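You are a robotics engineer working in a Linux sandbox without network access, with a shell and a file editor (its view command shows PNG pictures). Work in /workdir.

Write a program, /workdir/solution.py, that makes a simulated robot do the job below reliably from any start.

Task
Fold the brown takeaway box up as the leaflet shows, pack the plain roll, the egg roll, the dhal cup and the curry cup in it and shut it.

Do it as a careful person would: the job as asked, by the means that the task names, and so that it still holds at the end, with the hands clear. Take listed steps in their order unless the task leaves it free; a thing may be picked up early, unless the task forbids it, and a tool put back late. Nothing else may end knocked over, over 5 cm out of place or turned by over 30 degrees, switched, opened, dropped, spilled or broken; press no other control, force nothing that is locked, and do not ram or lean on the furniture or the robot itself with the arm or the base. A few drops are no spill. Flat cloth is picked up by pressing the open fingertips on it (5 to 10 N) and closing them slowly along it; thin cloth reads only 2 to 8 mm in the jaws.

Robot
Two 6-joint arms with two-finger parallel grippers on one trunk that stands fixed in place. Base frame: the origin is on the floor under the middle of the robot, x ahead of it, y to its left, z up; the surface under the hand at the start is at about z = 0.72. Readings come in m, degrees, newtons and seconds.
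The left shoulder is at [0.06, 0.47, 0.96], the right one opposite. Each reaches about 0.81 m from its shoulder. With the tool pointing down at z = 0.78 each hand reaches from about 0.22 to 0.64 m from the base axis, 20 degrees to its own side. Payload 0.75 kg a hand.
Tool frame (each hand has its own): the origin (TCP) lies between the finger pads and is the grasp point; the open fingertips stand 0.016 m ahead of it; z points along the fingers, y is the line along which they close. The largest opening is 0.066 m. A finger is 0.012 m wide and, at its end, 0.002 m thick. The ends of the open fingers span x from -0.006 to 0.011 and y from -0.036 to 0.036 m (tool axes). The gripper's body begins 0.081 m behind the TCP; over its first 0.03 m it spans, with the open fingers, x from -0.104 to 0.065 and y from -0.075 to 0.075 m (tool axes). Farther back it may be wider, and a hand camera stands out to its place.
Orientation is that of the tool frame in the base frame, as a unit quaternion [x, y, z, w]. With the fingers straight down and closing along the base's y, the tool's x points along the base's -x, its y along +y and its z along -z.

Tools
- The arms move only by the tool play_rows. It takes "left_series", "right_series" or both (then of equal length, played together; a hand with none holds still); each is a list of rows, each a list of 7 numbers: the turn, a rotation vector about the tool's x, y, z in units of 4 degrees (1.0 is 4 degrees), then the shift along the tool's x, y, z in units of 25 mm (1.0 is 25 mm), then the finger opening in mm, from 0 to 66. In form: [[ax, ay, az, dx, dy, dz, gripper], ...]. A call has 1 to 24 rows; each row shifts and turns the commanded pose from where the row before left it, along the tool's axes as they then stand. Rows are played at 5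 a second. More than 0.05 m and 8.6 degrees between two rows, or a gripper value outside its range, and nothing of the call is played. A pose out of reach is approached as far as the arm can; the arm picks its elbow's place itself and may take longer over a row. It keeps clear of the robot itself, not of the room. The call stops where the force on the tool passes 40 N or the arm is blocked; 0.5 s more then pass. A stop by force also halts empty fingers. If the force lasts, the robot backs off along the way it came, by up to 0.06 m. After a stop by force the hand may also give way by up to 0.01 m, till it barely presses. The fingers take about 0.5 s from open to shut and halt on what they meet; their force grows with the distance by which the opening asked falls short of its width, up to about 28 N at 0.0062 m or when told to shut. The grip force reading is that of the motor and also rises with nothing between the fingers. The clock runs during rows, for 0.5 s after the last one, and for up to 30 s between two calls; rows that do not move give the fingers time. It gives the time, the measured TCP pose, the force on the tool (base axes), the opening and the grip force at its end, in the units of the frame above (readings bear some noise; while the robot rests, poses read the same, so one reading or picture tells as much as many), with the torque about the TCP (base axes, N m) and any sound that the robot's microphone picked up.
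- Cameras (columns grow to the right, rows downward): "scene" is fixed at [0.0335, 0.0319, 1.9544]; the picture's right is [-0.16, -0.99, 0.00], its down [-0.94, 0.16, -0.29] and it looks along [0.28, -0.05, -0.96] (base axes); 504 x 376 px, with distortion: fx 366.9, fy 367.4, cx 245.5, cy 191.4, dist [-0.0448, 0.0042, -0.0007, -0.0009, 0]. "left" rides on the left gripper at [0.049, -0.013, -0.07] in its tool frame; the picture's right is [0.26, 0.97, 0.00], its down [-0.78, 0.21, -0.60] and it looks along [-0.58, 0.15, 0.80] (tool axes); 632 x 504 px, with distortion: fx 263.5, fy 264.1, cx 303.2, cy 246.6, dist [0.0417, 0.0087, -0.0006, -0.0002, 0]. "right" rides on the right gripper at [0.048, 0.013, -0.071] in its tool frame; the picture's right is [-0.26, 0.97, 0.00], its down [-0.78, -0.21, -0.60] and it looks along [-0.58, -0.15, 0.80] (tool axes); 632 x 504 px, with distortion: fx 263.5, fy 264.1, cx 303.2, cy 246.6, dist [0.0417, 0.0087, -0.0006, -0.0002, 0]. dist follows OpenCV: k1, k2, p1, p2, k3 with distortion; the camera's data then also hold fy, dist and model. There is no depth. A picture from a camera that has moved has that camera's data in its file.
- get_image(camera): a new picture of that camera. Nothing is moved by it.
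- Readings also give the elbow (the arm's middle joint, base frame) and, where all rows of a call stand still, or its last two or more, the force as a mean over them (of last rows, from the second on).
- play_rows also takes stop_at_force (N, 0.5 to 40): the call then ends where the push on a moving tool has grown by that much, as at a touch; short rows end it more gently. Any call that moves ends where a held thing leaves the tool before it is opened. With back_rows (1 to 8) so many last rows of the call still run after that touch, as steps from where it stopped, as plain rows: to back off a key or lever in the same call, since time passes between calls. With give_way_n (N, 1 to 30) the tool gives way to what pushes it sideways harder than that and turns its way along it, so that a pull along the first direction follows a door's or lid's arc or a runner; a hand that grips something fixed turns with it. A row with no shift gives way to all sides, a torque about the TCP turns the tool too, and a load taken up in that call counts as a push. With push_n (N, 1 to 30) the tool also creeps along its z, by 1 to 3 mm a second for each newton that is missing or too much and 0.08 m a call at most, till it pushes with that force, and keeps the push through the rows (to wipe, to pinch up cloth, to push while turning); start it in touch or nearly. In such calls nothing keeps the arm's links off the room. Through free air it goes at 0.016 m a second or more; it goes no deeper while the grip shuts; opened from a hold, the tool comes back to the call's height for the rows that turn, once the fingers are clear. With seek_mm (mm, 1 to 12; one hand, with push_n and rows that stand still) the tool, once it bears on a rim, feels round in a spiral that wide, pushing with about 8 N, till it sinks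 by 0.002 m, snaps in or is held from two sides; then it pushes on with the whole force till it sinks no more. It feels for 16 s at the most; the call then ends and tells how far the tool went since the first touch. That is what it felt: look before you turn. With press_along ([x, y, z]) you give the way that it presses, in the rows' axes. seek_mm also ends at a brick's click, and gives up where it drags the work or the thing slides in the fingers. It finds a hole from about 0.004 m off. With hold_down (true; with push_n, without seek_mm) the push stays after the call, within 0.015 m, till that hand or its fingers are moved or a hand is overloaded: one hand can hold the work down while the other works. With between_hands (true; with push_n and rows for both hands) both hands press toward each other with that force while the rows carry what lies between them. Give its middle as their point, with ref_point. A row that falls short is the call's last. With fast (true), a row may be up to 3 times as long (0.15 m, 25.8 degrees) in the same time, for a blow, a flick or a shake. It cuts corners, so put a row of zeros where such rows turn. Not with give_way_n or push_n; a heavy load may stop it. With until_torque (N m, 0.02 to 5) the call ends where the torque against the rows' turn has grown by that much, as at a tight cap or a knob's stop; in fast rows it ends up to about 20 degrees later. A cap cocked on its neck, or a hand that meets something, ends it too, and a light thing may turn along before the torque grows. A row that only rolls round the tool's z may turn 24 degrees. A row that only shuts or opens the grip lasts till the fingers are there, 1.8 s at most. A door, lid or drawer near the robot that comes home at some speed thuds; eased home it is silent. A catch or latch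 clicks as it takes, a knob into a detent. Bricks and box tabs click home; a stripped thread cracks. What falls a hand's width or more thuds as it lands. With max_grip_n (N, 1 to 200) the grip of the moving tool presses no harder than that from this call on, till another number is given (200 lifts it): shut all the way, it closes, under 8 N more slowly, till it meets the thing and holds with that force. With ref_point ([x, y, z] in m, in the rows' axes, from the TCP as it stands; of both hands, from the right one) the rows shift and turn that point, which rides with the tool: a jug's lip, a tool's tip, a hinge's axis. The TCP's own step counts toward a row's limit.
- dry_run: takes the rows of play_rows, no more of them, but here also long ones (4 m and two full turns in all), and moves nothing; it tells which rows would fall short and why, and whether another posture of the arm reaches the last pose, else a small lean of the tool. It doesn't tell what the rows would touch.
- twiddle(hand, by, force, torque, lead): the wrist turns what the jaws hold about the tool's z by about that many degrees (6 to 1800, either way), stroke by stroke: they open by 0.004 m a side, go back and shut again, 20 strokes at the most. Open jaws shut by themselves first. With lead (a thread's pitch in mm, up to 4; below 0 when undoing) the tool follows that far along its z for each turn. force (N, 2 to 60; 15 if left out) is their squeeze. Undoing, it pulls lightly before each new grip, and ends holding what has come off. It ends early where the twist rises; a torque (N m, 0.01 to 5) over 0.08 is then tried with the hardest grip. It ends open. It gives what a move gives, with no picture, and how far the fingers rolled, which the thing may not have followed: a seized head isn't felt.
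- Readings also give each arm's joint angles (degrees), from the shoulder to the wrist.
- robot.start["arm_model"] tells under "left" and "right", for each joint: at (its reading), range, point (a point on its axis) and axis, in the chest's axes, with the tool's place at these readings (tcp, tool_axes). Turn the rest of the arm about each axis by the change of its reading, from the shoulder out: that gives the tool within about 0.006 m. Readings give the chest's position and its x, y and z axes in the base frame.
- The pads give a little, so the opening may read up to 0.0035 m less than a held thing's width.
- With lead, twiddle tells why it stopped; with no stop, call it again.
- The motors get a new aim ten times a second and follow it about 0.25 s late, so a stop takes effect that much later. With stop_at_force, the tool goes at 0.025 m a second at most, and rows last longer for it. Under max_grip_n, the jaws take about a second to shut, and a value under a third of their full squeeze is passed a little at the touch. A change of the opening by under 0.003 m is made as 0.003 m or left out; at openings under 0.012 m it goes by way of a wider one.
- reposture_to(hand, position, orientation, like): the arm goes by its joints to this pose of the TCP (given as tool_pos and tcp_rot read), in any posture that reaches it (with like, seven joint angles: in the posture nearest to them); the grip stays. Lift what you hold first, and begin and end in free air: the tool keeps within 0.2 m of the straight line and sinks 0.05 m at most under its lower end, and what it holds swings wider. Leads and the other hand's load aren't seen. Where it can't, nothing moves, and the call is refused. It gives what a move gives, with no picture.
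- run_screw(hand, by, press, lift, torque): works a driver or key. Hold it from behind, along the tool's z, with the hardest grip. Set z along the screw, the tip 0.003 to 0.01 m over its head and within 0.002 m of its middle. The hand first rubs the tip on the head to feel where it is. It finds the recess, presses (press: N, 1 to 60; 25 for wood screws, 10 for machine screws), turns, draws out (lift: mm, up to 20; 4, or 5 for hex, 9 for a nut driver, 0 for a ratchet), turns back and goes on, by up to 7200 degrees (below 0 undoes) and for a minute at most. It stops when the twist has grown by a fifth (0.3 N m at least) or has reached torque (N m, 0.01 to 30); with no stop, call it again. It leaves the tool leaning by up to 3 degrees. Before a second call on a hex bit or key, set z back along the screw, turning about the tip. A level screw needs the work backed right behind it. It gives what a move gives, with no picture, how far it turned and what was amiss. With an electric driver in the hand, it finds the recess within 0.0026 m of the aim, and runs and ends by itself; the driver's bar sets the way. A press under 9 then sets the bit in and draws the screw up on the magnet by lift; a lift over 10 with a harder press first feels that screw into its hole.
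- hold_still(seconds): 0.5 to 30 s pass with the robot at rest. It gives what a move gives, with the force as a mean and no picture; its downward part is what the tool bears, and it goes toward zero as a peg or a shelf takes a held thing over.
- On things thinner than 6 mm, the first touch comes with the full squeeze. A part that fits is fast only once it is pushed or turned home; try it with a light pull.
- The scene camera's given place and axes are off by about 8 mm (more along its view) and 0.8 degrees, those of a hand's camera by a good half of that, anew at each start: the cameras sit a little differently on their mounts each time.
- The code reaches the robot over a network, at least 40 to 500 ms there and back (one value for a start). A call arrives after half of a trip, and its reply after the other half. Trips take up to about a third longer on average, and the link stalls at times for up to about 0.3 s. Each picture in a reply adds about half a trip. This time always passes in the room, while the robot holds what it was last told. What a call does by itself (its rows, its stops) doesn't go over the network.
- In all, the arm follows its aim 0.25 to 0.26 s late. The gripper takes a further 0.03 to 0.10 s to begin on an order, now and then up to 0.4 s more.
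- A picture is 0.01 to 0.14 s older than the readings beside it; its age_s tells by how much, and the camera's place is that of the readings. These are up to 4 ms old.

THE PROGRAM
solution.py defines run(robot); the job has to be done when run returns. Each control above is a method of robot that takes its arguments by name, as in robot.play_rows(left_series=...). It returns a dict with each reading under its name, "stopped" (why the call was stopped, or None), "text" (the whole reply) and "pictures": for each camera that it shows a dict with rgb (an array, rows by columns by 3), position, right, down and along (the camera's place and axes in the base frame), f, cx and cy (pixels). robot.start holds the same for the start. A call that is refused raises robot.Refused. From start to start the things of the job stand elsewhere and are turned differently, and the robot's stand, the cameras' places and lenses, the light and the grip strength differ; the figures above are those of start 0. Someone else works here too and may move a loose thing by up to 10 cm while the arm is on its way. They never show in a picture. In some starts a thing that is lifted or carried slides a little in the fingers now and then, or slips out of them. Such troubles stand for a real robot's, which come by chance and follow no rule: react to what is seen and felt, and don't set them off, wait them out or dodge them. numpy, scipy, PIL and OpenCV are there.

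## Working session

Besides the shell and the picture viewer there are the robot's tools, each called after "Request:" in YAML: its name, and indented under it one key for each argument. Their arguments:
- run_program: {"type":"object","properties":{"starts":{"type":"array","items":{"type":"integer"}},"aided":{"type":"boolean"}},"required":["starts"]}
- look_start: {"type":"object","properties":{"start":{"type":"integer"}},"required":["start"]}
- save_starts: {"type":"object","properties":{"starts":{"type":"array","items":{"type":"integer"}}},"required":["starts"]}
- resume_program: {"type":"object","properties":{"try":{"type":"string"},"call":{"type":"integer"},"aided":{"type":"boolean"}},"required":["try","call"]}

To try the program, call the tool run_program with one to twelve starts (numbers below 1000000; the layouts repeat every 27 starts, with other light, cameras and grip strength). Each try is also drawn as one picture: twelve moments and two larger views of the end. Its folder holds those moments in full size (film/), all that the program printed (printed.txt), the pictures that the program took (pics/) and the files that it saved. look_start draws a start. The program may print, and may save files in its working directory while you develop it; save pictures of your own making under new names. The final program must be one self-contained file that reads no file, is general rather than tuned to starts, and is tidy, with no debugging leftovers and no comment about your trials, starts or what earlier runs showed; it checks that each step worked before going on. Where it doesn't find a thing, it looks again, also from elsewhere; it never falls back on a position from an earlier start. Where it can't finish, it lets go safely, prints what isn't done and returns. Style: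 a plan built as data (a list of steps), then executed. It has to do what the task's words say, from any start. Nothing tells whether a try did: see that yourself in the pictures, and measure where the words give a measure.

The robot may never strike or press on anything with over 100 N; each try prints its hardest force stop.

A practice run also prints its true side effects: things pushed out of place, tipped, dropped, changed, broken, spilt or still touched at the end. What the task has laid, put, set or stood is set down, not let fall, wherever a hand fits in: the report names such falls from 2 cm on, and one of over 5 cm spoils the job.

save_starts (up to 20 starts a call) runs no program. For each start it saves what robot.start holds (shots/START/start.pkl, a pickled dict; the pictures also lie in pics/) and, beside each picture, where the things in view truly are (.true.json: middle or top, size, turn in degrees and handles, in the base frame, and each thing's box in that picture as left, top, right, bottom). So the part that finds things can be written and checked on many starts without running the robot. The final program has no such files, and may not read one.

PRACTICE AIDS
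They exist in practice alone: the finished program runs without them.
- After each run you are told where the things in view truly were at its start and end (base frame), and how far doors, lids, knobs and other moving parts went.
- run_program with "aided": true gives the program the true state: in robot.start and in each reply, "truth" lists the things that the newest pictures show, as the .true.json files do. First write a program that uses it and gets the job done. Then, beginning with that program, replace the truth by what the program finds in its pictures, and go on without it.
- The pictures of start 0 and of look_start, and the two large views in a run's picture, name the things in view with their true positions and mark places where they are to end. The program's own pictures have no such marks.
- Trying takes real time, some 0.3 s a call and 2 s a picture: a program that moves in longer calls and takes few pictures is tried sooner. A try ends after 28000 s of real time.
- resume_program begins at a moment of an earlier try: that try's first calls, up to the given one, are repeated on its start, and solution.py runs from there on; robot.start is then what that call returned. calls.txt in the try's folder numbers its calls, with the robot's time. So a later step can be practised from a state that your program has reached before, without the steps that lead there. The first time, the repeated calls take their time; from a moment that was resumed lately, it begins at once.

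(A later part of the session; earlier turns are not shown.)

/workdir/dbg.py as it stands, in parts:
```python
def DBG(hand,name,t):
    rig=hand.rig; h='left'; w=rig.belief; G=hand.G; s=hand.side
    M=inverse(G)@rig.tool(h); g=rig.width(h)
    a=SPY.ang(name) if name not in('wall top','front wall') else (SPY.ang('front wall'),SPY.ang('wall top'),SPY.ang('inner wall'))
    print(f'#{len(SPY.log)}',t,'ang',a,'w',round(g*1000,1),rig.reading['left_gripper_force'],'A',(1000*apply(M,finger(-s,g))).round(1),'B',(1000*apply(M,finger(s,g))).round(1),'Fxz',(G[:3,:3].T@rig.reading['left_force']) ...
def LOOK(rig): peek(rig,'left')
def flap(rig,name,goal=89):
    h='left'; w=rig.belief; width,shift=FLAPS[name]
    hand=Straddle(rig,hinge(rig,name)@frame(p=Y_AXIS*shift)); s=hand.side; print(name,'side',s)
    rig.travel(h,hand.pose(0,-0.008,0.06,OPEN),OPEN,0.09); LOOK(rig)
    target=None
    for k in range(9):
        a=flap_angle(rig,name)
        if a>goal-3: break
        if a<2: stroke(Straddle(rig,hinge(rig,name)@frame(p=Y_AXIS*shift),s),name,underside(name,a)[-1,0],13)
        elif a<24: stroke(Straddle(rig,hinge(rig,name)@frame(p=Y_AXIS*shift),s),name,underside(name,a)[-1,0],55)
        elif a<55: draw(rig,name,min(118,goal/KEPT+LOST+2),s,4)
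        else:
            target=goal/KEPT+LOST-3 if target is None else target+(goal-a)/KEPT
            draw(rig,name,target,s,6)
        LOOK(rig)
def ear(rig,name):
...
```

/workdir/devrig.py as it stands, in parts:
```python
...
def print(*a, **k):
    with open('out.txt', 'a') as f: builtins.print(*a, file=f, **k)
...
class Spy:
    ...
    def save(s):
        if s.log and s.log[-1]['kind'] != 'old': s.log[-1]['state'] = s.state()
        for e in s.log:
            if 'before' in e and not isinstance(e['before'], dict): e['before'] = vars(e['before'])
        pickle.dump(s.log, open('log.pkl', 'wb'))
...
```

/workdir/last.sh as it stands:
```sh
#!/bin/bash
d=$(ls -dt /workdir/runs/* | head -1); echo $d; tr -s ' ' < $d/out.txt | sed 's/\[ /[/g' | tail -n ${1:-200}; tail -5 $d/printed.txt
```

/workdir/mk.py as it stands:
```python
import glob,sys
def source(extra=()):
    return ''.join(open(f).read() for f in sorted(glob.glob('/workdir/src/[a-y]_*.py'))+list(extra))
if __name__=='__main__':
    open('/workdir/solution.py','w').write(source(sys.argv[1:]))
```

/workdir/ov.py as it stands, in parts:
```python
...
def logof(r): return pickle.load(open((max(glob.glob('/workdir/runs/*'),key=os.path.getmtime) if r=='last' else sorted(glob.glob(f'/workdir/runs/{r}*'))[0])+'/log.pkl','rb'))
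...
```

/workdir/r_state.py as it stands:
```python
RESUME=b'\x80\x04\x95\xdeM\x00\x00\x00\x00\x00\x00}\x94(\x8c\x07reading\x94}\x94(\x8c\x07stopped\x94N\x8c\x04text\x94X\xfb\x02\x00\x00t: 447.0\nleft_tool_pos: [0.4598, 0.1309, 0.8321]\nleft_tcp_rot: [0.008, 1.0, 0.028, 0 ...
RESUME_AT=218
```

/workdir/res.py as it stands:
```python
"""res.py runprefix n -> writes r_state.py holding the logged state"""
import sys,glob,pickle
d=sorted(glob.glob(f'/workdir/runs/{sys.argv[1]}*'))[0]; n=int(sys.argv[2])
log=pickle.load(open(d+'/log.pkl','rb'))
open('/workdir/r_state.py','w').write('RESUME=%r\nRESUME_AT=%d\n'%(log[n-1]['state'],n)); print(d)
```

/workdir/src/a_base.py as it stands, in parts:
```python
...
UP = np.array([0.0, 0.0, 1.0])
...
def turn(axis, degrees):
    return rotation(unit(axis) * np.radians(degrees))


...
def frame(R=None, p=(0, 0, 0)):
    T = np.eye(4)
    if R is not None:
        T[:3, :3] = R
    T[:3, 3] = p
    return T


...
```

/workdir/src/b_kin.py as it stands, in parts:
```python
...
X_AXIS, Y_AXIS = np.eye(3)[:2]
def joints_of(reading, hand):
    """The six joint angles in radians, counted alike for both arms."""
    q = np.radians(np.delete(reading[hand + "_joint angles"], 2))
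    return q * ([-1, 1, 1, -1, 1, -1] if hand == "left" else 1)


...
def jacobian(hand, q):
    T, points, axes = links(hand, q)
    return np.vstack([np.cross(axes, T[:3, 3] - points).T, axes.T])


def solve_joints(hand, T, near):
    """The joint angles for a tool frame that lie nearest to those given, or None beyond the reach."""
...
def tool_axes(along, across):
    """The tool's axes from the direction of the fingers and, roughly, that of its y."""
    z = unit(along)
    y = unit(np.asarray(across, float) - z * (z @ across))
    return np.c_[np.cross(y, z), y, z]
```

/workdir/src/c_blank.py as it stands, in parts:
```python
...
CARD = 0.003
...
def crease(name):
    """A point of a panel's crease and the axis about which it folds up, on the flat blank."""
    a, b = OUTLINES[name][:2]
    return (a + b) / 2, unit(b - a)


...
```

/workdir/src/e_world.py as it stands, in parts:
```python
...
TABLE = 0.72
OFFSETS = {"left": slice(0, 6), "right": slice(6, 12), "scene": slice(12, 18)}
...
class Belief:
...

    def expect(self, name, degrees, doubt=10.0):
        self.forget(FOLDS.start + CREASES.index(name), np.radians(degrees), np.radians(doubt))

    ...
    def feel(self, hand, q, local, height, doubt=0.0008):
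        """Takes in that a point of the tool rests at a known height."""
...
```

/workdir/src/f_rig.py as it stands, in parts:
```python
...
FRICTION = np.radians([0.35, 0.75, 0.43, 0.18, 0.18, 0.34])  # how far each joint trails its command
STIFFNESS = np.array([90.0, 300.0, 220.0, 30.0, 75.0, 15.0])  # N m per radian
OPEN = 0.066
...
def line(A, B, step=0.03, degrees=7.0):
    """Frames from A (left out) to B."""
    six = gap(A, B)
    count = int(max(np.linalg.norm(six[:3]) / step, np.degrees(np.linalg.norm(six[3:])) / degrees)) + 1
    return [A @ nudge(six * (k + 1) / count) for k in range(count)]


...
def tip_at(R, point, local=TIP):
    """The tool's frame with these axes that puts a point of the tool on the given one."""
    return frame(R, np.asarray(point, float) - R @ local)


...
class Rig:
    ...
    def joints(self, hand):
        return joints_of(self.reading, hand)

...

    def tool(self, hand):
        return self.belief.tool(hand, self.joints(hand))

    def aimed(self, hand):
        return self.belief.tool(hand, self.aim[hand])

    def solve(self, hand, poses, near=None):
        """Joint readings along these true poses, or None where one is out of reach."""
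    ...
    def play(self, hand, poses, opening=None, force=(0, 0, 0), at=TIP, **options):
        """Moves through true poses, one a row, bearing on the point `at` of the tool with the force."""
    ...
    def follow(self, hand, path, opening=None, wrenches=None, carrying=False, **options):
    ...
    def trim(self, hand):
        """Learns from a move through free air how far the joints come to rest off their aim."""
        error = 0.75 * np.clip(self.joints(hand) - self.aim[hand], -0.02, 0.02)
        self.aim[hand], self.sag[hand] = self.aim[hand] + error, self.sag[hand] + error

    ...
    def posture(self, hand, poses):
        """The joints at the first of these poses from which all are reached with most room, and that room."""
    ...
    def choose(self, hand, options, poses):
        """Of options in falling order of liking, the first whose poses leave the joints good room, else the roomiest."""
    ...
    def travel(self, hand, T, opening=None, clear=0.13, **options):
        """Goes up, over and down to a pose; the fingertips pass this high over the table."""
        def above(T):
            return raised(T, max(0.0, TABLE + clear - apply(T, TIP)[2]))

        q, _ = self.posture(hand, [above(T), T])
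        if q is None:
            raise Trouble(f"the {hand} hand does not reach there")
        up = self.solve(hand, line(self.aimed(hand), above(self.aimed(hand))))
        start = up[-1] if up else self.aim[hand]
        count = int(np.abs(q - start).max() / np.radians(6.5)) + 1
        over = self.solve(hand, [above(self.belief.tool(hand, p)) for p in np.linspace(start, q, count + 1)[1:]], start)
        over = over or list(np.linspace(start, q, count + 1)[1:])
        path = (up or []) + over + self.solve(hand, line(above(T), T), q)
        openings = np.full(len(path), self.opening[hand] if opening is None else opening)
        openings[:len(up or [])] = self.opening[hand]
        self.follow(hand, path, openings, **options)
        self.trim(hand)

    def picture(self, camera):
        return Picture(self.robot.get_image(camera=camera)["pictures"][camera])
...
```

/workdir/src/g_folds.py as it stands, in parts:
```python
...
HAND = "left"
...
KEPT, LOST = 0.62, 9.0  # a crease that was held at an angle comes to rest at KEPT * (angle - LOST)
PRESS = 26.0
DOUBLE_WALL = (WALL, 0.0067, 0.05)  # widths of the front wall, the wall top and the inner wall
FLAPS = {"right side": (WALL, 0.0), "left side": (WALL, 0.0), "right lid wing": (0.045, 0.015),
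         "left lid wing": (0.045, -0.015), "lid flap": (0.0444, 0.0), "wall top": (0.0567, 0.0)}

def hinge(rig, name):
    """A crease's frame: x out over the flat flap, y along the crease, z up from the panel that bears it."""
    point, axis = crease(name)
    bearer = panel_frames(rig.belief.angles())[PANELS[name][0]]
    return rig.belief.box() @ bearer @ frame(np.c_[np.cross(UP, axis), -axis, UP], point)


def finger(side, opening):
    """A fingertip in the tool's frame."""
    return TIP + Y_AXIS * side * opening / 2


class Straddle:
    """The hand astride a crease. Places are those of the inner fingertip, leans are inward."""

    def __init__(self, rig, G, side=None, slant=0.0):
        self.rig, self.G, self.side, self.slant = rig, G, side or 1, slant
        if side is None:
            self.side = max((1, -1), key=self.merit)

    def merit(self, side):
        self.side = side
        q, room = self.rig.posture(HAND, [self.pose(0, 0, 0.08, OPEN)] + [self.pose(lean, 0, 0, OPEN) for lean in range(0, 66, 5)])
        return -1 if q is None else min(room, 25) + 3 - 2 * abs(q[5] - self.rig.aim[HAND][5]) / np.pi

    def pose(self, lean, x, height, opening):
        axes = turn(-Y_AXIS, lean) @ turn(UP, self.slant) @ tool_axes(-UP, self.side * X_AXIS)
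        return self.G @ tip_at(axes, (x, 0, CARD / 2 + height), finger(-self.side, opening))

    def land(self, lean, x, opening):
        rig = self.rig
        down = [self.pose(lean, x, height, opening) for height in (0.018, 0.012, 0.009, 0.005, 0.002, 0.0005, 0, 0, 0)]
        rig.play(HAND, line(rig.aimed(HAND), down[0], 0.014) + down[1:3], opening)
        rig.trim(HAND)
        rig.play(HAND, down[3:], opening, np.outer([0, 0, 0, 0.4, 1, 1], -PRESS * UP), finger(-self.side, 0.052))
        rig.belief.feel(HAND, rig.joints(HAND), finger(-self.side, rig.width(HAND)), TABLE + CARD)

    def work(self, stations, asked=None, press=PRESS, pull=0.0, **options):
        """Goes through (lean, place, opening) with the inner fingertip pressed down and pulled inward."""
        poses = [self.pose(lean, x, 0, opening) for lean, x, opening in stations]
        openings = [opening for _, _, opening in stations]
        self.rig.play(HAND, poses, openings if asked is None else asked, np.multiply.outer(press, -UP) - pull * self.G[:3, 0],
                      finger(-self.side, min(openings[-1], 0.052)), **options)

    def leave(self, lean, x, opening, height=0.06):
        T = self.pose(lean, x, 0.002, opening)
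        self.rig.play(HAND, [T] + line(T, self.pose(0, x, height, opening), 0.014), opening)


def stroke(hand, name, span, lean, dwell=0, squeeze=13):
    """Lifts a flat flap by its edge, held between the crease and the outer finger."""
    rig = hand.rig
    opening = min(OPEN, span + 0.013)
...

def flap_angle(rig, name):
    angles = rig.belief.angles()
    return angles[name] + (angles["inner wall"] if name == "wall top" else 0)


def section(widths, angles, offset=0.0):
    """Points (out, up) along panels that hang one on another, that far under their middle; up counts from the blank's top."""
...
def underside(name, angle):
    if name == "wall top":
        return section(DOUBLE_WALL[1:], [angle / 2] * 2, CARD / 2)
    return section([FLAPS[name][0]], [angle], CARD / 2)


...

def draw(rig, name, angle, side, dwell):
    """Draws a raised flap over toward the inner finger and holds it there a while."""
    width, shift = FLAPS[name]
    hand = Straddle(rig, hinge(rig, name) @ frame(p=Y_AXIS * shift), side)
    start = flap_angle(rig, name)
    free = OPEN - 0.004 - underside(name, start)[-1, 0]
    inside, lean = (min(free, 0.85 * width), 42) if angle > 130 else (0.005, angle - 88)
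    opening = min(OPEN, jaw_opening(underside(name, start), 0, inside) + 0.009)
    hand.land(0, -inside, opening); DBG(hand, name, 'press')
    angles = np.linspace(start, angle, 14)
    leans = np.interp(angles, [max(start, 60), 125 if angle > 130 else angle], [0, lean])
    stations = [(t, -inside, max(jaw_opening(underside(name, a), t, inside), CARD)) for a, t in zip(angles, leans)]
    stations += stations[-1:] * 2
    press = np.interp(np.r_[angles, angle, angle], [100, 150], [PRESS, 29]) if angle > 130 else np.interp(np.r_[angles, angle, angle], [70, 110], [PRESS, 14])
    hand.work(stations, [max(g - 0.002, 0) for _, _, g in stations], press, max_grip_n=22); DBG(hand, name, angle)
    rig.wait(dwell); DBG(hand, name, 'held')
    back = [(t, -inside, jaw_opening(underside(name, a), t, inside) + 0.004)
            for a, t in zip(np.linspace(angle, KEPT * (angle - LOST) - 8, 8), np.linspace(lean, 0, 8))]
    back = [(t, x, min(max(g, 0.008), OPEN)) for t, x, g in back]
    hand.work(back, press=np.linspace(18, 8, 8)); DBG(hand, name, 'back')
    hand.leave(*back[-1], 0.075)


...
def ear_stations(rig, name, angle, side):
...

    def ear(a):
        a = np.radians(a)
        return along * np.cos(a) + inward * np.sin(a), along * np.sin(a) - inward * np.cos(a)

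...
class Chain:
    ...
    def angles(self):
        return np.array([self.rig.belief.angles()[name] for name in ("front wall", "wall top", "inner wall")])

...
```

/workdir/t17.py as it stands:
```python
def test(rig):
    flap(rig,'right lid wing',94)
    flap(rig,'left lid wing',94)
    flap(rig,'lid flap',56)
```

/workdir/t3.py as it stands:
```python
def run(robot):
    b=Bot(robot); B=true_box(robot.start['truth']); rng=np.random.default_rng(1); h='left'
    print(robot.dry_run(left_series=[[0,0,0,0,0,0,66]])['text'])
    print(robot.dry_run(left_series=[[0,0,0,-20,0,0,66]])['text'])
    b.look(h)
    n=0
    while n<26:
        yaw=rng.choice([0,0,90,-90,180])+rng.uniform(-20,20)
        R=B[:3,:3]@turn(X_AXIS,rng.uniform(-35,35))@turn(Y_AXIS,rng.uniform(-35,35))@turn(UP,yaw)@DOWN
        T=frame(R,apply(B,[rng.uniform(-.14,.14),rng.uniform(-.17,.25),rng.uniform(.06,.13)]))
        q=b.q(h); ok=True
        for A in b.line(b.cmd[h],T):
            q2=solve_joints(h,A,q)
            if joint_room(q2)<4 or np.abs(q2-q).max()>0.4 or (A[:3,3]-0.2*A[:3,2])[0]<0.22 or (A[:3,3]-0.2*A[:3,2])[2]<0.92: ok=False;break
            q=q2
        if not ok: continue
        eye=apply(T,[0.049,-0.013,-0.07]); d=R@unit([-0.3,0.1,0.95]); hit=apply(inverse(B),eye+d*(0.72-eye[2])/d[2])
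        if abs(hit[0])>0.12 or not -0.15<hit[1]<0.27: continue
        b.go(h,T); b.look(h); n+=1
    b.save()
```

```bash
cd /workdir; python3 - <<'EOF'
s=open('/workdir/src/g_folds.py').read()
a=s.index("class Straddle:"); b=s.index("def flap_angle")
s=s[:a]+'''class Straddle:
    """The hand astride a flap's crease. Places are those of the inner fingertip, leans are inward."""

    def __init__(self, rig, name):
        self.rig, self.name = rig, name
        self.locate()

        def poses(option):
            self.pitch, self.side = option
            return [self.pose(0, 0, 0.08, OPEN)] + [self.pose(lean, 0, 0, OPEN) for lean in range(0, 61, 5)]

        self.pitch, self.side = rig.choose(HAND, [(pitch, side) for pitch in (0, 10, -10, 20, -20) for side in (1, -1)], poses)

    def locate(self):
        self.G = hinge(self.rig, self.name) @ frame(p=Y_AXIS * FLAPS[self.name][1])

    def tip(self, opening):
        """The lowest point of the inner fingertip."""
        return finger(-self.side, opening) + X_AXIS * 0.005 * np.sign(self.pitch) * self.side

    def pose(self, lean, x, height, opening):
        axes = turn(-Y_AXIS, lean) @ turn(X_AXIS, self.pitch) @ tool_axes(-UP, self.side * X_AXIS)
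        return self.G @ tip_at(axes, (x, 0, CARD / 2 + height), self.tip(opening))

    def land(self, lean, x, opening):
        rig = self.rig
        down = [self.pose(lean, x, height, opening) for height in (0.018, 0.012, 0.009, 0.005, 0.002, 0.0005, 0, 0, 0)]
        rig.play(HAND, line(rig.aimed(HAND), down[0], 0.014) + down[1:3], opening)
        rig.trim(HAND)
        rig.play(HAND, down[3:], opening, np.outer([0, 0, 0, 0.4, 1, 1], -PRESS * UP), self.tip(0.052))
        rig.belief.feel(HAND, rig.joints(HAND), self.tip(rig.width(HAND)), TABLE + CARD)

    def work(self, stations, asked=None, press=PRESS, pull=0.0, **options):
        """Goes through (lean, place, opening) with the inner fingertip pressed down and pulled inward."""
        poses = [self.pose(lean, x, 0, opening) for lean, x, opening in stations]
        openings = [opening for _, _, opening in stations]
        self.rig.play(HAND, poses, openings if asked is None else asked, np.multiply.outer(press, -UP) - pull * self.G[:3, 0],
                      self.tip(min(openings[-1], 0.052)), **options)

    def leave(self, lean, x, opening, height=0.06):
        T = self.pose(lean, x, 0.002, opening)
        self.rig.play(HAND, [T] + line(T, self.pose(0, x, height, opening), 0.014), opening)


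def stroke(hand, lean):
    """Lifts a flat flap by its edge, held between the crease and the outer finger."""
    rig, name = hand.rig, hand.name
    span = underside(name, flap_angle(rig, name))[-1, 0]
    opening = min(OPEN, span + 0.013)
    inside = 0.35 * (opening - span)
    hand.land(-2, -inside, opening); DBG(hand, name, 'press')
    hand.work([(-2.5, -inside, span + inside)] * 5, span - 0.01, pull=3, max_grip_n=13); DBG(hand, name, 'closed')
    held = rig.width(HAND)
    x = span - held
    leans = np.linspace(0, lean, int(lean / 4.5) + 2)
    leans = np.r_[leans, [lean] * 4]
    hand.work([(t, x, held) for t in leans], span - 0.013, np.interp(leans, [15, 40], [28, 22]), pull=7); DBG(hand, name, lean)
    back = max(0.0, 0.6 * lean - 10)
    leans = np.linspace(lean, back, int((lean - back) / 7) + 2)[1:]
    hand.work([(t, x, held) for t in leans] + [(back, x, OPEN)] * 2, [span - 0.013] * len(leans) + [OPEN] * 2, 24, pull=7); DBG(hand, name, 'back')
    hand.leave(back, x - 0.002, OPEN)


'''+s[b:]
s=s.replace('''def draw(rig, name, angle, side, dwell):
    """Draws a raised flap over toward the inner finger and holds it there a while."""
    width, shift = FLAPS[name]
    hand = Straddle(rig, hinge(rig, name) @ frame(p=Y_AXIS * shift), side)
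''','''def draw(hand, angle, dwell):
    """Draws a raised flap over toward the inner finger and holds it there a while."""
    rig, name = hand.rig, hand.name
    width = FLAPS[name][0]
''')
s=s.replace('''    angles = rig.belief.angles()
    return angles[name] + (angles["inner wall"] if name == "wall top" else 0)''','''    return rig.belief.angles()[name]''')
s=s.replace('''    if name == "wall top":
        return section(DOUBLE_WALL[1:], [angle / 2] * 2, CARD / 2)
''','').replace(''', "wall top": (0.0567, 0.0)}''','}')
open('/workdir/src/g_folds.py','w').write(s)
s=open('/workdir/dbg.py').read()
a=s.index("def flap("); b=s.index("def ear(")
s=s[:a]+'''def flap(rig,name,goal=89):
    h='left'; hand=Straddle(rig,name); print(name,'side',hand.side,'pitch',hand.pitch)
    rig.travel(h,hand.pose(0,-0.008,0.06,OPEN),OPEN,0.09); LOOK(rig)
    target=None
    for k in range(7):
        a=flap_angle(rig,name); hand.locate()
        if a>goal-3: break
        if a<2: stroke(hand,13)
        elif a<24: stroke(hand,55)
        elif a<50: draw(hand,min(118,goal/KEPT+LOST+2),4)
        else:
            target=goal/KEPT+LOST-3 if target is None else target+(goal-a)/KEPT
            draw(hand,target,6)
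        LOOK(rig)
'''+s[b:]
open('/workdir/dbg.py','w').write(s)
s=open('/workdir/src/f_rig.py').read()
s=s.replace('''        self.follow(hand, path, openings, **options)
        self.trim(hand)
''','''        self.follow(hand, path, openings, **options)
        self.trim(hand)
        self.belief.loosen(hand)
''')
open('/workdir/src/f_rig.py','w').write(s)
s=open('/workdir/src/e_world.py').read()
s=s.replace('''    def expect(self''','''    def loosen(self, hand):
        """The offsets of an arm change a little with its posture."""
        self.P[OFFSETS[hand], OFFSETS[hand]] += np.diag(np.radians([0.1, 0.15, 0.15, 0.15, 0.15, 0.15]) ** 2)

    def expect(self''')
open('/workdir/src/e_world.py','w').write(s)
EOF
python3 - <<'EOF'
import sys; sys.path.insert(0,'/workdir')
from dev import *
for side in (1,-1):
  for pitch in (20,-20):
    axes=turn(X_AXIS,pitch)@tool_axes(-UP,side*X_AXIS); print(side,pitch,'x axis z-comp',axes[2,0].round(2),'offset sign',np.sign(pitch)*side)
EOF
```

```text
1 20 x axis z-comp 0.34 offset sign 1
1 -20 x axis z-comp -0.34 offset sign -1
-1 20 x axis z-comp -0.34 offset sign -1
-1 -20 x axis z-comp 0.34 offset sign 1
```

```bash
cd /workdir; sed -i 's/return finger(-self.side, opening) + X_AXIS \* 0.005/return finger(-self.side, opening) - X_AXIS * 0.005/' src/g_folds.py; python3 res.py 052 218; python3 mk.py devrig.py r_state.py dbg.py t17.py
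```

```text
/workdir/runs/052_start17
```

Request:
resume_program:
  try: "runs/052_start17"
  call: 218
  aided: true

```text
start 17: the program ran to its end; ended at 542 s after 47 calls; force stops 1, the hardest at 41 N; side effects: order box lid is still touched; picture: runs/054_start17/film.png
truly, at the start (base frame, m): brown takeaway box middle [0.417, 0.207, 0.721], turned -3.0 degrees; plain roll middle [0.489, -0.044, 0.733], turned -88.0 degrees; brown takeaway box inside top [0.417, 0.209, 0.723], turned -3.0 degrees; egg roll middle [0.553, -0.154, 0.733], turned -91.0 degrees; dhal cup middle [0.33, -0.102, 0.734], turned 67.0 degrees; curry cup middle [0.422, -0.109, 0.734], turned -92.0 degrees; brown takeaway box front wall middle [0.413, 0.099, 0.721], turned to -0.0 degrees (shut 90.0, open 0.0); brown takeaway box wall top middle [0.411, 0.069, 0.721], turned to -0.0 degrees (shut 90.0, open 0.0); brown takeaway box left side middle [0.294, 0.213, 0.721], turned to -0.0 degrees (shut 90.0, open 0.0); brown takeaway box left front ear middle [0.29, 0.105, 0.721], turned to -0.0 degrees (shut 90.0, open 0.0); brown takeaway box inner wall middle [0.41, 0.04, 0.721], turned to -0.0 degrees (shut 90.0, open 0.0); brown takeaway box back wall middle [0.422, 0.316, 0.721], turned to -0.0 degrees (shut 90.0, open 0.0); brown takeaway box right side middle [0.54, 0.202, 0.721], turned to 0.0 degrees (shut 90.0, open 0.0); brown takeaway box right front ear middle [0.536, 0.095, 0.721], turned to -0.0 degrees (shut 90.0, open 0.0); brown takeaway box left back ear middle [0.299, 0.32, 0.721], turned to 0.0 degrees (shut 90.0, open 0.0); brown takeaway box right back ear middle [0.545, 0.31, 0.721], turned to 0.0 degrees (shut 90.0, open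 0.0)
truly, at the end (base frame, m): brown takeaway box middle [0.426, 0.19, 0.722], turned 6.0 degrees; plain roll middle [0.489, -0.044, 0.733], turned -88.0 degrees; brown takeaway box inside top [0.426, 0.191, 0.723], turned 6.0 degrees; egg roll middle [0.553, -0.154, 0.733], turned -91.0 degrees; dhal cup middle [0.33, -0.102, 0.734], turned 67.0 degrees; curry cup middle [0.422, -0.109, 0.734], turned -92.0 degrees; brown takeaway box left lid wing middle [0.294, 0.392, 0.722], turned to 0.1 degrees (shut 90.0, open 0.0); brown takeaway box lid middle [0.406, 0.4, 0.721], turned to 0.0 degrees (shut 90.0, open 0.0); brown takeaway box lid flap middle [0.396, 0.498, 0.722], turned to 0.2 degrees (shut 90.0, open 0.0); brown takeaway box left back ear middle [0.351, 0.264, 0.749], turned to 83.4 degrees (shut 90.0, open 0.0); brown takeaway box back wall middle [0.416, 0.297, 0.722], turned to -0.0 degrees (shut 90.0, open 0.0); brown takeaway box right lid wing middle [0.495, 0.412, 0.742], turned to 95.0 degrees (shut 90.0, open 0.0); brown takeaway box wall top middle [0.434, 0.112, 0.775], turned to 79.5 degrees (shut 90.0, open 0.0); brown takeaway box left side middle [0.33, 0.18, 0.748], turned to 88.8 degrees (shut 90.0, open 0.0); brown takeaway box right back ear middle [0.485, 0.278, 0.748], turned to 83.2 degrees (shut 90.0, open 0.0); yellow day tag middle [0.252, 0.643, 0.748], turned -90.0 degrees
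truly, parts that move: brown takeaway box front wall turns from 90 (shut) to 0 (open) degrees: -0 at the start, -0 to 89.6 on the way, 89.6 at the end; brown takeaway box wall top turns from 90 (shut) to 0 (open) degrees: -0 at the start, -0 to 79.5 on the way, 79.5 at the end; brown takeaway box left side turns from 90 (shut) to 0 (open) degrees: -0 at the start, -0 to 88.8 on the way, 88.8 at the end; brown takeaway box left front ear turns from 90 (shut) to 0 (open) degrees: -0 at the start, -0 to -0 on the way, -0 at the end; brown takeaway box inner wall turns from 90 (shut) to 0 (open) degrees: -0 at the start, -0 to 99.6 on the way, 99.6 at the end; brown takeaway box back wall turns from 90 (shut) to 0 (open) degrees: -0 at the start, -0.1 to -0 on the way, -0 at the end; brown takeaway box right side turns from 90 (shut) to 0 (open) degrees: 0 at the start, 0 to 90.2 on the way, 90.2 at the end; brown takeaway box right front ear turns from 90 (shut) to 0 (open) degrees: -0 at the start, -0 to -0 on the way, -0 at the end
```

```bash
cd /workdir; ./last.sh
```

```text
/workdir/runs/054_start17
right lid wing side 1 pitch 20
#220 look left m 0.83 [0.4226 0.2001] -1.2 RFE=85(93) LFE=89(94) LLW=3(0) | TRUE FW=90 IW=100 LBE=84 LFE=94? LS=89? RBE=83 RFE=93? RS=90 WT=80 box=422,201,-1
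#222 press ang 0.1 w 58.2 1.1 A [-3.6 4.8 3.7] B [54.6 6. 2.1] Fxz [6. 30.]
#223 closed ang 0.3 w 48.3 12.6 A [-3.9 4.4 4.6] B [44.4 6.2 3.1] Fxz [6. 18.]
#224 13 ang 16.5 w 47.6 10.6 A [-8.6 3.5 4.4] B [37.7 6.5 14.9] Fxz [12. 20.]
#225 back ang 3.0 w 65.8 0.2 A [-11.9 2.7 4.4] B [53.8 5.5 3.2] Fxz [-7. 31.]
#227 look left m 0.94 [0.421 0.1966] 0.2 RFE=85(93) LFE=89(94) LLW=3(0) | TRUE RLW=3 box=422,198,1
#229 press ang 3.0 w 58.0 1.2 A [-2.6 5.3 3.4] B [55.3 6.7 1.8] Fxz [-3. 29.]
#230 closed ang 3.1 w 47.4 11.6 A [-3. 5.2 3.8] B [44.3 7. 2.3] Fxz [8. 16.]
#231 55 ang 7.3 w 29.4 0.1 A [-9. 2.6 2.1] B [8.8 3.7 25.5] Fxz [5. 20.]
#232 back ang 7.3 w 64.2 0.0 A [-9.1 2. 3.9] B [50.1 5.1 28.5] Fxz [-5. 28.]
#234 look left m 0.88 [0.4209 0.1939] 1.4 RFE=85(93) LFE=89(94) LLW=3(0) | TRUE RLW=7 box=422,195,2
#236 press ang 7.3 w 58.2 0.1 A [-2.7 5.5 3.7] B [55.5 6.5 2.2] Fxz [1. 29.]
#237 closed ang 7.5 w 46.9 12.0 A [-2.7 5.5 4.1] B [44.1 7. 2.6] Fxz [6. 18.]
#238 55 ang 64.2 w 41.2 11.4 A [-7.8 3.2 3.9] B [16.9 5.3 36.8] Fxz [6. 27.]
#239 back ang 30.4 w 63.9 0.1 A [-8.8 2.6 4.2] B [50.2 5.7 28.6] Fxz [-5. 30.]
#241 look left m 0.86 [0.4243 0.1891] 3.9 RFE=85(93) LFE=89(94) LLW=3(0) | TRUE RLW=30 box=424,190,5
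#243 press ang 30.4 w 50.8 0.7 A [-4. 3.6 3.8] B [46.8 4.8 4.1] Fxz [-4. 28.]
 >> #244 stopped in row 16 (left hand): the held thing left the tool; the commanded pose is now the measured one []
 >> #245 stopped in row 1 (left hand): the held thing left the tool; the commanded pose is now the measured one []
 >> #246 stopped in row 1 (left hand): the held thing left the tool; the commanded pose is now the measured one []
#247 118 ang 115.6 w 2.1 31.8 A [-8.1 1.9 4.2] B [-6.2 1.9 5.2] Fxz [3. 7.]
#248 held ang 116.5 w 2.1 31.2 A [-8.8 2.6 4. ] B [-7. 2.6 5. ] Fxz [3. 6.]
#249 back ang 67.8 w 29.7 0.1 A [-7.5 2.9 4.6] B [22.2 3. 4.5] Fxz [-6. 12.]
#251 look left m 0.97 [0.4219 0.1888] 5.0 RFE=85(93) LFE=89(94) | TRUE RLW=68 box=423,190,6
#253 press ang 67.8 w 61.9 1.3 A [-39.3 6.3 4.3] B [22.6 7.4 4.3] Fxz [-4. 30.]
#254 157.61290322580646 ang 159.8 w 13.6 0.0 A [-40.7 4.7 4.3] B [-30.6 5.1 13.3] Fxz [1. 33.]
#255 held ang 160.7 w 12.9 0.2 A [-41.1 5.5 4.1] B [-31.5 5.8 12.7] Fxz [2. 31.]
#256 back ang 95.1 w 44.6 0.1 A [-37.5 4.5 4.6] B [7. 4.7 4.8] Fxz [-3. 11.]
#258 look left m 0.94 [0.4209 0.1889] 4.9 RFE=85(93) LFE=89(94) | TRUE RLW=95 box=423,190,6
left lid wing side 1 pitch -10
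#261 look left m 0.87 [0.4215 0.1896] 5.4 RFE=85(93) LFE=89(94) | TRUE box=423,190,6
#263 press ang 0.3 w 58.4 0.1 A [-3. -5.5 3.5] B [55.4 -5.2 1.5] Fxz [5. 41.]
#264 closed ang 0.3 w 47.8 12.2 A [-2.8 -5.1 3.6] B [44.9 -4.7 1.3] Fxz [10. 37.]
 >> #265 stopped in row 4 (left hand): the force on the tool passed its limit at 41 N (the readings are from after the stop); the commanded pose is now the measured one []
Traceback (most recent call last):
 File "solution.py", line 1058, in run
 try: test(rig)
 ~~~~^^^^^
 File "solution.py", line 1105, in test
 flap(rig,'left lid wing',94)
 ~~~~^^^^^^^^^^^^^^^^^^^^^^^^
 File "solution.py", line 1085, in flap
 if a<2: stroke(hand,13)
 ~~~~~~^^^^^^^^^
 File "solution.py", line 748, in stroke
 hand.work([(t, x, held) for t in leans], span - 0.013, np.interp(leans, [15, 40], [28, 22]), pull=7); DBG(hand, name, lean)
 ~~~~~~~~~^^^^^^^^^^^^^^^^^^^^^^^^^^^^^^^^^^^^^^^^^^^^^^^^^^^^^^^^^^^^^^^^^^^^^^^^^^^^^^^^^^^^^^^^^^^
 File "solution.py", line 728, in work
 self.rig.play(HAND, poses, openings if asked is None else asked, np.multiply.outer(press, -UP) - pull * self.G[:3, 0],
 ~~~~~~~~~~~~~^^^^^^^^^^^^^^^^^^^^^^^^^^^^^^^^^^^^^^^^^^^^^^^^^^^^^^^^^^^^^^^^^^^^^^^^^^^^^^^^^^^^^^^^^^^^^^^^^^^^^^^^^
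 File "solution.py", line 561, in play
 self.follow(hand, path, opening, wrenches, **options)
 ~~~~~~~~~~~^^^^^^^^^^^^^^^^^^^^^^^^^^^^^^^^^^^^^^^^^^
 File "solution.py", line 588, in follow
 raise Stopped(f"the {hand} hand was stopped: {why}")
<run_path>.Stopped: the left hand was stopped: stopped in row 4 (left hand): the force on the tool passed its limit at 41 N (the readings are from after the stop); the commanded pose is now the measured one
```

```bash
cd /workdir; cat > /tmp/r.py <<'EOF'
import sys; sys.path.insert(0,'/workdir')
from ov import *
log=logof('054')
for n,e in enumerate(log,1):
    if e['kind']!='play_rows' or 'state' not in e or e['r']['stopped']: continue
    d,b,_=pickle.loads(e['state']); h='left'; q=joints_of(e['r'],h); qs=solve_joints(h,d['sent'][h],q)
    J=jacobian(h,q); f=lambda dq: -np.linalg.solve(J.T,STIFFNESS*dq)[:3]
    print(n,np.array(e['r']['left_force']).round(0),'cmd-read',f(qs-q).round(0),'w/ sag',f(qs-q+d['sag'][h]).round(0),'plan',f(qs-d['aim'][h]+d['sag'][h]).round(0),'fric',f(FRICTION*d['heading'][h]).round(0),np.degrees(d['sag'][h]).round(1))
EOF
python3 /tmp/r.py | tr -s ' ' | sed 's/\[ /[/g;s/\.\]/]/g;s/\. / /g'
```

```text
219 [2 -0 3] cmd-read [16 -4 5] w/ sag [-3 -0 8] plan [-1 -1 8] fric [-1 -1 8] [0.3 0.5 -0.4 -0.5 0.3 0.4]
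221 [-6 1 1] cmd-read [12 -4 2] w/ sag [-17 3 9] plan [-20 4 9] fric [-20 4 9] [0.3 0.6 -0.8 -0.9 0.4 0.8]
222 [6 -0 30] cmd-read [16 -3 30] w/ sag [-13 3 37] plan [-11 2 35] fric [-11 2 9] [0.3 0.6 -0.8 -0.9 0.4 0.8]
223 [6 2 18] cmd-read [28 -3 17] w/ sag [-0 3 25] plan [24 -5 17] fric [21 -5 -9] [0.3 0.6 -0.8 -0.9 0.4 0.8]
224 [12 3 20] cmd-read [26 -0 26] w/ sag [2 5 33] plan [25 -4 19] fric [18 -4 -9] [0.3 0.6 -0.8 -0.9 0.4 0.8]
225 [-7 4 31] cmd-read [-16 6 37] w/ sag [-44 12 45] plan [-14 4 33] fric [-21 4 9] [0.3 0.6 -0.8 -0.9 0.4 0.8]
226 [-0 0 -4] cmd-read [30 -7 -13] w/ sag [1 -0 -9] plan [1 -0 -8] fric [1 -0 -8] [0.3 0.6 -0.8 -0.9 0.4 0.8]
228 [-6 4 2] cmd-read [3 0 4] w/ sag [-14 5 10] plan [-11 4 9] fric [-11 4 9] [0.1 0.5 -0.4 -0.9 0.3 0.8]
229 [-3 2 29] cmd-read [8 -2 29] w/ sag [-10 2 35] plan [-20 4 36] fric [-20 4 10] [0.1 0.5 -0.4 -0.9 0.3 0.8]
230 [8 2 16] cmd-read [26 -3 16] w/ sag [8 1 22] plan [23 -5 17] fric [20 -5 -9] [0.1 0.5 -0.4 -0.9 0.3 0.8]
231 [5 1 20] cmd-read [10 -2 42] w/ sag [2 3 52] plan [11 0 34] fric [4 0 12] [0.1 0.5 -0.4 -0.9 0.3 0.8]
232 [-4 2 28] cmd-read [-12 4 43] w/ sag [-27 9 48] plan [-9 4 34] fric [-16 4 10] [0.1 0.5 -0.4 -0.9 0.3 0.8]
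233 [-7 2 1] cmd-read [0 -1 2] w/ sag [-18 4 6] plan [-22 5 6] fric [-22 5 6] [0.1 0.5 -0.4 -0.9 0.3 0.8]
235 [-7 1 2] cmd-read [17 -5 2] w/ sag [-9 1 9] plan [-12 2 9] fric [-12 2 9] [0.2 0.7 -0.6 -1 0.7 0.9]
236 [1 2 29] cmd-read [13 -1 29] w/ sag [-13 5 36] plan [-10 3 35] fric [-10 3 9] [0.2 0.7 -0.6 -1 0.7 0.9]
237 [6 5 18] cmd-read [31 -3 16] w/ sag [5 3 23] plan [23 -4 17] fric [20 -4 -9] [0.2 0.7 -0.6 -1 0.7 0.9]
238 [6 2 27] cmd-read [14 -2 55] w/ sag [3 5 69] plan [10 0 34] fric [4 0 12] [0.2 0.7 -0.6 -1 0.7 0.9]
239 [-5 2 30] cmd-read [-11 6 45] w/ sag [-32 12 52] plan [-9 4 34] fric [-16 4 10] [0.2 0.7 -0.6 -1 0.7 0.9]
240 [-6 2 1] cmd-read [-6 2 2] w/ sag [-33 8 6] plan [-21 5 6] fric [-21 5 6] [0.2 0.7 -0.6 -1 0.7 0.9]
242 [-3 1 2] cmd-read [7 -1 3] w/ sag [-12 4 9] plan [-10 4 9] fric [-10 4 9] [0.1 0.6 -0.4 -0.7 0.3 0.6]
243 [-4 3 28] cmd-read [-3 1 31] w/ sag [-22 6 38] plan [-18 4 36] fric [-18 4 10] [0.1 0.6 -0.4 -0.7 0.3 0.6]
247 [3 1 7] cmd-read [4 2 10] w/ sag [-4 4 17] plan [17 -6 4] fric [12 -3 -9] [0 0.4 -0.3 0 0 0 ]
249 [-6 0 12] cmd-read [-27 7 19] w/ sag [-38 10 24] plan [-19 4 17] fric [-19 4 9] [0 0.4 -0.3 0 0 0 ]
250 [-0 0 -4] cmd-read [-1 -0 -11] w/ sag [-12 3 -7] plan [1 -1 -9] fric [1 -1 -9] [0 0.4 -0.3 0 0 0 ]
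252 [-0 0 2] cmd-read [-4 3 6] w/ sag [-10 4 10] plan [-8 4 10] fric [-8 4 10] [0.1 0.3 -0.1 -0.2 -0.2 0.2]
253 [-5 4 30] cmd-read [-14 6 36] w/ sag [-19 7 40] plan [-16 6 37] fric [-15 6 11] [0.1 0.3 -0.1 -0.2 -0.2 0.2]
254 [1 1 33] cmd-read [5 -3 50] w/ sag [2 -1 56] plan [3 0 42] fric [3 0 13] [0.1 0.3 -0.1 -0.2 -0.2 0.2]
256 [-3 1 11] cmd-read [-14 3 15] w/ sag [-19 4 20] plan [-17 4 17] fric [-17 4 9] [0.1 0.3 -0.1 -0.2 -0.2 0.2]
257 [0 -0 -3] cmd-read [7 -2 -12] w/ sag [1 -1 -9] plan [1 -1 -9] fric [1 -1 -9] [0.1 0.3 -0.1 -0.2 -0.2 0.2]
259 [5 -1 -2] cmd-read [13 -2 -3] w/ sag [7 -1 2] plan [16 -4 -9] fric [16 -4 -9] [0.1 0.3 -0.1 -0.2 -0.2 0.2]
260 [1 0 3] cmd-read [-8 8 26] w/ sag [-5 5 20] plan [-2 3 16] fric [-2 3 16] [0.2 -0.3 0.1 -0.1 0 0.4]
262 [-1 0 2] cmd-read [1 3 19] w/ sag [-1 3 16] plan [-3 4 18] fric [-3 4 18] [0.1 -0.1 -0.1 -0.2 0.1 0.5]
263 [-5 0 41] cmd-read [-7 3 56] w/ sag [-10 3 53] plan [-3 2 44] fric [-3 2 18] [0.1 -0.1 -0.1 -0.2 0.1 0.5]
264 [-10 -2 37] cmd-read [-21 6 56] w/ sag [-23 6 53] plan [-13 2 45] fric [-10 2 19] [0.1 -0.1 -0.1 -0.2 0.1 0.5]
```

```bash
cd /workdir; python3 - <<'EOF'
s=open('/workdir/src/g_folds.py').read()
s=s.replace('''        rig.play(HAND, down[3:], opening, np.outer([0, 0, 0, 0.4, 1, 1], -PRESS * UP), self.tip(0.052))
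        rig.belief.feel(HAND, rig.joints(HAND), self.tip(rig.width(HAND)), TABLE + CARD)
''','''        rig.play(HAND, down[3:], opening, np.outer([0, 0, 0, 6, 15, 15], -UP), self.tip(0.052))
        self.surplus = rig.force(HAND)[2] - 17
        self.touch = rig.joints(HAND), self.tip(rig.width(HAND))
''')
s=s.replace("np.multiply.outer(press, -UP) - pull","np.multiply.outer(np.subtract(press, self.surplus), -UP) - pull")
s=s.replace('''        self.rig.play(HAND, [T] + line(T, self.pose(0, x, height, opening), 0.014), opening)
''','''        self.rig.play(HAND, [T] + line(T, self.pose(0, x, height, opening), 0.014), opening)
        self.rig.belief.feel(HAND, *self.touch, TABLE + CARD)
''')
s=s.replace('''    hand.work([(-2.5, -inside, span + inside)] * 5, span - 0.01, pull=3, max_grip_n=13)''','''    hand.work([(-2.5, -inside, span + inside)] * 6, [opening] + [span - 0.01] * 5, pull=3, max_grip_n=13)''')
open('/workdir/src/g_folds.py','w').write(s)
s=open('/workdir/src/f_rig.py').read()
s=s.replace('''    def tool(self, hand):''','''    def force(self, hand):
        return np.array(self.reading[hand + "_force"])

    def tool(self, hand):''')
open('/workdir/src/f_rig.py','w').write(s)
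EOF
cat > t17.py <<'EOF'
def test(rig):
    flap(rig,'left lid wing',94)
    flap(rig,'lid flap',56)
EOF
python3 res.py 054 258; python3 mk.py devrig.py r_state.py dbg.py t17.py
```

```text
/workdir/runs/054_start17
```

Request:
resume_program:
  try: "runs/054_start17"
  call: 258
  aided: true

```text
start 17: the program ran to its end; ended at 575 s after 20 calls; force stops 1, the hardest at 41 N; side effects: order box lid is still touched; order box left dust is still touched; picture: runs/055_start17/film.png
truly, at the start (base frame, m): brown takeaway box middle [0.417, 0.207, 0.721], turned -3.0 degrees; plain roll middle [0.489, -0.044, 0.733], turned -88.0 degrees; brown takeaway box inside top [0.417, 0.209, 0.723], turned -3.0 degrees; egg roll middle [0.553, -0.154, 0.733], turned -91.0 degrees; dhal cup middle [0.33, -0.102, 0.734], turned 67.0 degrees; curry cup middle [0.422, -0.109, 0.734], turned -92.0 degrees; brown takeaway box front wall middle [0.413, 0.099, 0.721], turned to -0.0 degrees (shut 90.0, open 0.0); brown takeaway box wall top middle [0.411, 0.069, 0.721], turned to -0.0 degrees (shut 90.0, open 0.0); brown takeaway box left side middle [0.294, 0.213, 0.721], turned to -0.0 degrees (shut 90.0, open 0.0); brown takeaway box left front ear middle [0.29, 0.105, 0.721], turned to -0.0 degrees (shut 90.0, open 0.0); brown takeaway box inner wall middle [0.41, 0.04, 0.721], turned to -0.0 degrees (shut 90.0, open 0.0); brown takeaway box back wall middle [0.422, 0.316, 0.721], turned to -0.0 degrees (shut 90.0, open 0.0); brown takeaway box right side middle [0.54, 0.202, 0.721], turned to 0.0 degrees (shut 90.0, open 0.0); brown takeaway box right front ear middle [0.536, 0.095, 0.721], turned to -0.0 degrees (shut 90.0, open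 0.0); brown takeaway box left back ear middle [0.299, 0.32, 0.721], turned to 0.0 degrees (shut 90.0, open 0.0); brown takeaway box right back ear middle [0.545, 0.31, 0.721], turned to 0.0 degrees (shut 90.0, open 0.0)
truly, at the end (base frame, m): brown takeaway box middle [0.442, 0.185, 0.722], turned 2.0 degrees; plain roll middle [0.489, -0.044, 0.733], turned -88.0 degrees; brown takeaway box inside top [0.442, 0.187, 0.723], turned 2.0 degrees; egg roll middle [0.553, -0.154, 0.733], turned -91.0 degrees; dhal cup middle [0.33, -0.102, 0.734], turned 67.0 degrees; curry cup middle [0.422, -0.109, 0.734], turned -92.0 degrees; brown takeaway box left lid wing middle [0.323, 0.395, 0.732], turned to 31.5 degrees (shut 90.0, open 0.0); brown takeaway box lid middle [0.433, 0.396, 0.721], turned to 0.0 degrees (shut 90.0, open 0.0); brown takeaway box lid flap middle [0.429, 0.495, 0.722], turned to 0.3 degrees (shut 90.0, open 0.0); brown takeaway box left back ear middle [0.371, 0.264, 0.749], turned to 83.4 degrees (shut 90.0, open 0.0); brown takeaway box back wall middle [0.437, 0.293, 0.722], turned to -0.0 degrees (shut 90.0, open 0.0); brown takeaway box right lid wing middle [0.523, 0.403, 0.742], turned to 94.9 degrees (shut 90.0, open 0.0); brown takeaway box wall top middle [0.446, 0.107, 0.775], turned to 79.5 degrees (shut 90.0, open 0.0); brown takeaway box right back ear middle [0.506, 0.27, 0.748], turned to 83.2 degrees (shut 90.0, open 0.0); brown takeaway box left side middle [0.345, 0.181, 0.748], turned to 88.8 degrees (shut 90.0, open 0.0); brown takeaway box front wall middle [0.446, 0.103, 0.748], turned to 89.6 degrees (shut 90.0, open 0.0)
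truly, parts that move: brown takeaway box front wall turns from 90 (shut) to 0 (open) degrees: -0 at the start, -0 to 89.6 on the way, 89.6 at the end; brown takeaway box wall top turns from 90 (shut) to 0 (open) degrees: -0 at the start, -0 to 79.5 on the way, 79.5 at the end; brown takeaway box left side turns from 90 (shut) to 0 (open) degrees: -0 at the start, -0 to 88.8 on the way, 88.8 at the end; brown takeaway box left front ear turns from 90 (shut) to 0 (open) degrees: -0 at the start, -0 to -0 on the way, -0 at the end; brown takeaway box inner wall turns from 90 (shut) to 0 (open) degrees: -0 at the start, -0 to 99.6 on the way, 99.6 at the end; brown takeaway box back wall turns from 90 (shut) to 0 (open) degrees: -0 at the start, -0.1 to -0 on the way, -0 at the end; brown takeaway box right side turns from 90 (shut) to 0 (open) degrees: 0 at the start, 0 to 90.2 on the way, 90.2 at the end; brown takeaway box right front ear turns from 90 (shut) to 0 (open) degrees: -0 at the start, -0 to -0 on the way, -0 at the end
```

```bash
cd /workdir; ./last.sh
```

```text
/workdir/runs/055_start17
left lid wing side 1 pitch -10
#261 look left m 0.91 [0.4217 0.1893] 5.4 RFE=85(93) LFE=89(94) | TRUE FW=90 IW=100 LBE=83 LFE=94? LS=89? RBE=83? RFE=93? RLW=95 RS=90? WT=80 box=423,190,6
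#263 press ang 0.1 w 56.8 0.2 A [-5.9 -4.7 3.6] B [50.9 -4.2 1.2] Fxz [3. 20.]
#264 closed ang 0.0 w 51.3 12.3 A [-6.3 -4.2 3.6] B [44.9 -3.8 0.9] Fxz [11. 31.]
#265 13 ang 18.2 w 50.6 12.7 A [-9.4 -4.2 4.2] B [40.1 -4.6 15. ] Fxz [14. 32.]
#266 back ang 5.3 w 66.0 0.1 A [-14.9 -2.5 4.2] B [51.1 -2.6 2.8] Fxz [-5. -1.]
#268 look left m 0.95 [0.4302 0.1867] 4.7 RFE=85(93) LFE=89(94) | TRUE LLW=5 box=431,187,5
#270 press ang 5.3 w 58.4 0.1 A [-5.8 -4.4 3.8] B [52.6 -4.2 1.5] Fxz [4. 25.]
#271 closed ang 5.3 w 49.9 11.3 A [-5.3 -4.5 3.2] B [44.6 -4.7 0.9] Fxz [12. 31.]
#272 55 ang 63.7 w 42.1 12.3 A [-5.3 -4.7 5.2] B [19.2 -4.4 39.4] Fxz [13. 26.]
#273 back ang 31.3 w 65.3 0.1 A [-17.8 -5.6 4.4] B [43.4 -5.8 27.2] Fxz [-3. 6.]
#275 look left m 0.89 [0.4397 0.1859] 2.8 RFE=85(93) LFE=89(94) | TRUE LLW=31 box=440,185,3
#277 press ang 31.3 w 50.6 0.1 A [-5.4 -5. 4.4] B [45.2 -4.8 4.3] Fxz [6. 26.]
 >> #278 stopped in row 7 (left hand): the force on the tool passed its limit at 41 N (the readings are from after the stop); the commanded pose is now the measured one []
Traceback (most recent call last):
 File "solution.py", line 1063, in run
 try: test(rig)
 ~~~~^^^^^
 File "solution.py", line 1109, in test
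 flap(rig,'left lid wing',94)
 ~~~~^^^^^^^^^^^^^^^^^^^^^^^^
 File "solution.py", line 1092, in flap
 elif a<50: draw(hand,min(118,goal/KEPT+LOST+2),4)
 ~~~~^^^^^^^^^^^^^^^^^^^^^^^^^^^^^^^^^^
 File "solution.py", line 799, in draw
 hand.work(stations, [max(g - 0.002, 0) for _, _, g in stations], press, max_grip_n=22); DBG(hand, name, angle)
 ~~~~~~~~~^^^^^^^^^^^^^^^^^^^^^^^^^^^^^^^^^^^^^^^^^^^^^^^^^^^^^^^^^^^^^^^^^^^^^^^^^^^^^
 File "solution.py", line 732, in work
 self.rig.play(HAND, poses, openings if asked is None else asked, np.multiply.outer(np.subtract(press, self.surplus), -UP) - pull * self.G[:3, 0],
 ~~~~~~~~~~~~~^^^^^^^^^^^^^^^^^^^^^^^^^^^^^^^^^^^^^^^^^^^^^^^^^^^^^^^^^^^^^^^^^^^^^^^^^^^^^^^^^^^^^^^^^^^^^^^^^^^^^^^^^^^^^^^^^^^^^^^^^^^^^^^^^^^^
 File "solution.py", line 564, in play
 self.follow(hand, path, opening, wrenches, **options)
 ~~~~~~~~~~~^^^^^^^^^^^^^^^^^^^^^^^^^^^^^^^^^^^^^^^^^^
 File "solution.py", line 591, in follow
 raise Stopped(f"the {hand} hand was stopped: {why}")
<run_path>.Stopped: the left hand was stopped: stopped in row 7 (left hand): the force on the tool passed its limit at 41 N (the readings are from after the stop); the commanded pose is now the measured one
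```

```bash
cd /workdir; cat > an6.py <<'EOF'
from ov import *
rows=[]
for r in ['029','030','042','043','048','054','055']:
  log=logof(r)
  for n,e in enumerate(log,1):
    if e['kind']!='play_rows' or 'state' not in e or e['r']['stopped'] or 'left_series' not in e['kw']: continue
    d,b,_=pickle.loads(e['state']); h='left'; q=joints_of(e['r'],h); qs=solve_joints(h,d['sent'][h],q)
    if qs is None: continue
    J=jacobian(h,q); tau=-J.T@np.r_[e['r']['left_force'],e['r']['left_wrist_torque']]
    rows.append(np.r_[np.degrees(qs-q),tau,d['heading'][h],np.degrees(q),int(r),n])
D=np.array(rows); np.save('/tmp/D.npy',D); print(len(D))
im=np.full((600,1200,3),255,np.uint8)
for j in range(6):
    x,y=D[:,j],D[:,6+j]; ox,oy=j%3*400,j//3*300
    xr=np.percentile(abs(x),99)*1.05; yr=abs(y).max()*1.05
    cv2.line(im,(ox,oy+150),(ox+400,oy+150),(200,200,200)); cv2.line(im,(ox+200,oy),(ox+200,oy+300),(200,200,200))
    for a,b,hd in zip(x,y,D[:,12+j]): cv2.circle(im,(int(ox+200+200*np.clip(a/xr,-1,1)),int(oy+150-150*b/yr)),2,(0,0,255) if hd>0.5 else (255,0,0) if hd<-0.5 else (0,160,0),-1)
    k=np.radians(xr)*STIFFNESS[j]/yr; cv2.line(im,(ox+100,int(oy+150+75*k)),(ox+300,int(oy+150-75*k)),(0,0,0))
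    cv2.putText(im,f'j{j+1} x+-{xr:.1f}deg y+-{yr:.1f}Nm',(ox+5,oy+15),0,0.5,(0,0,0))
cv2.imwrite('v/a.png',im)
EOF
python3 an6.py
```

```text
178
```

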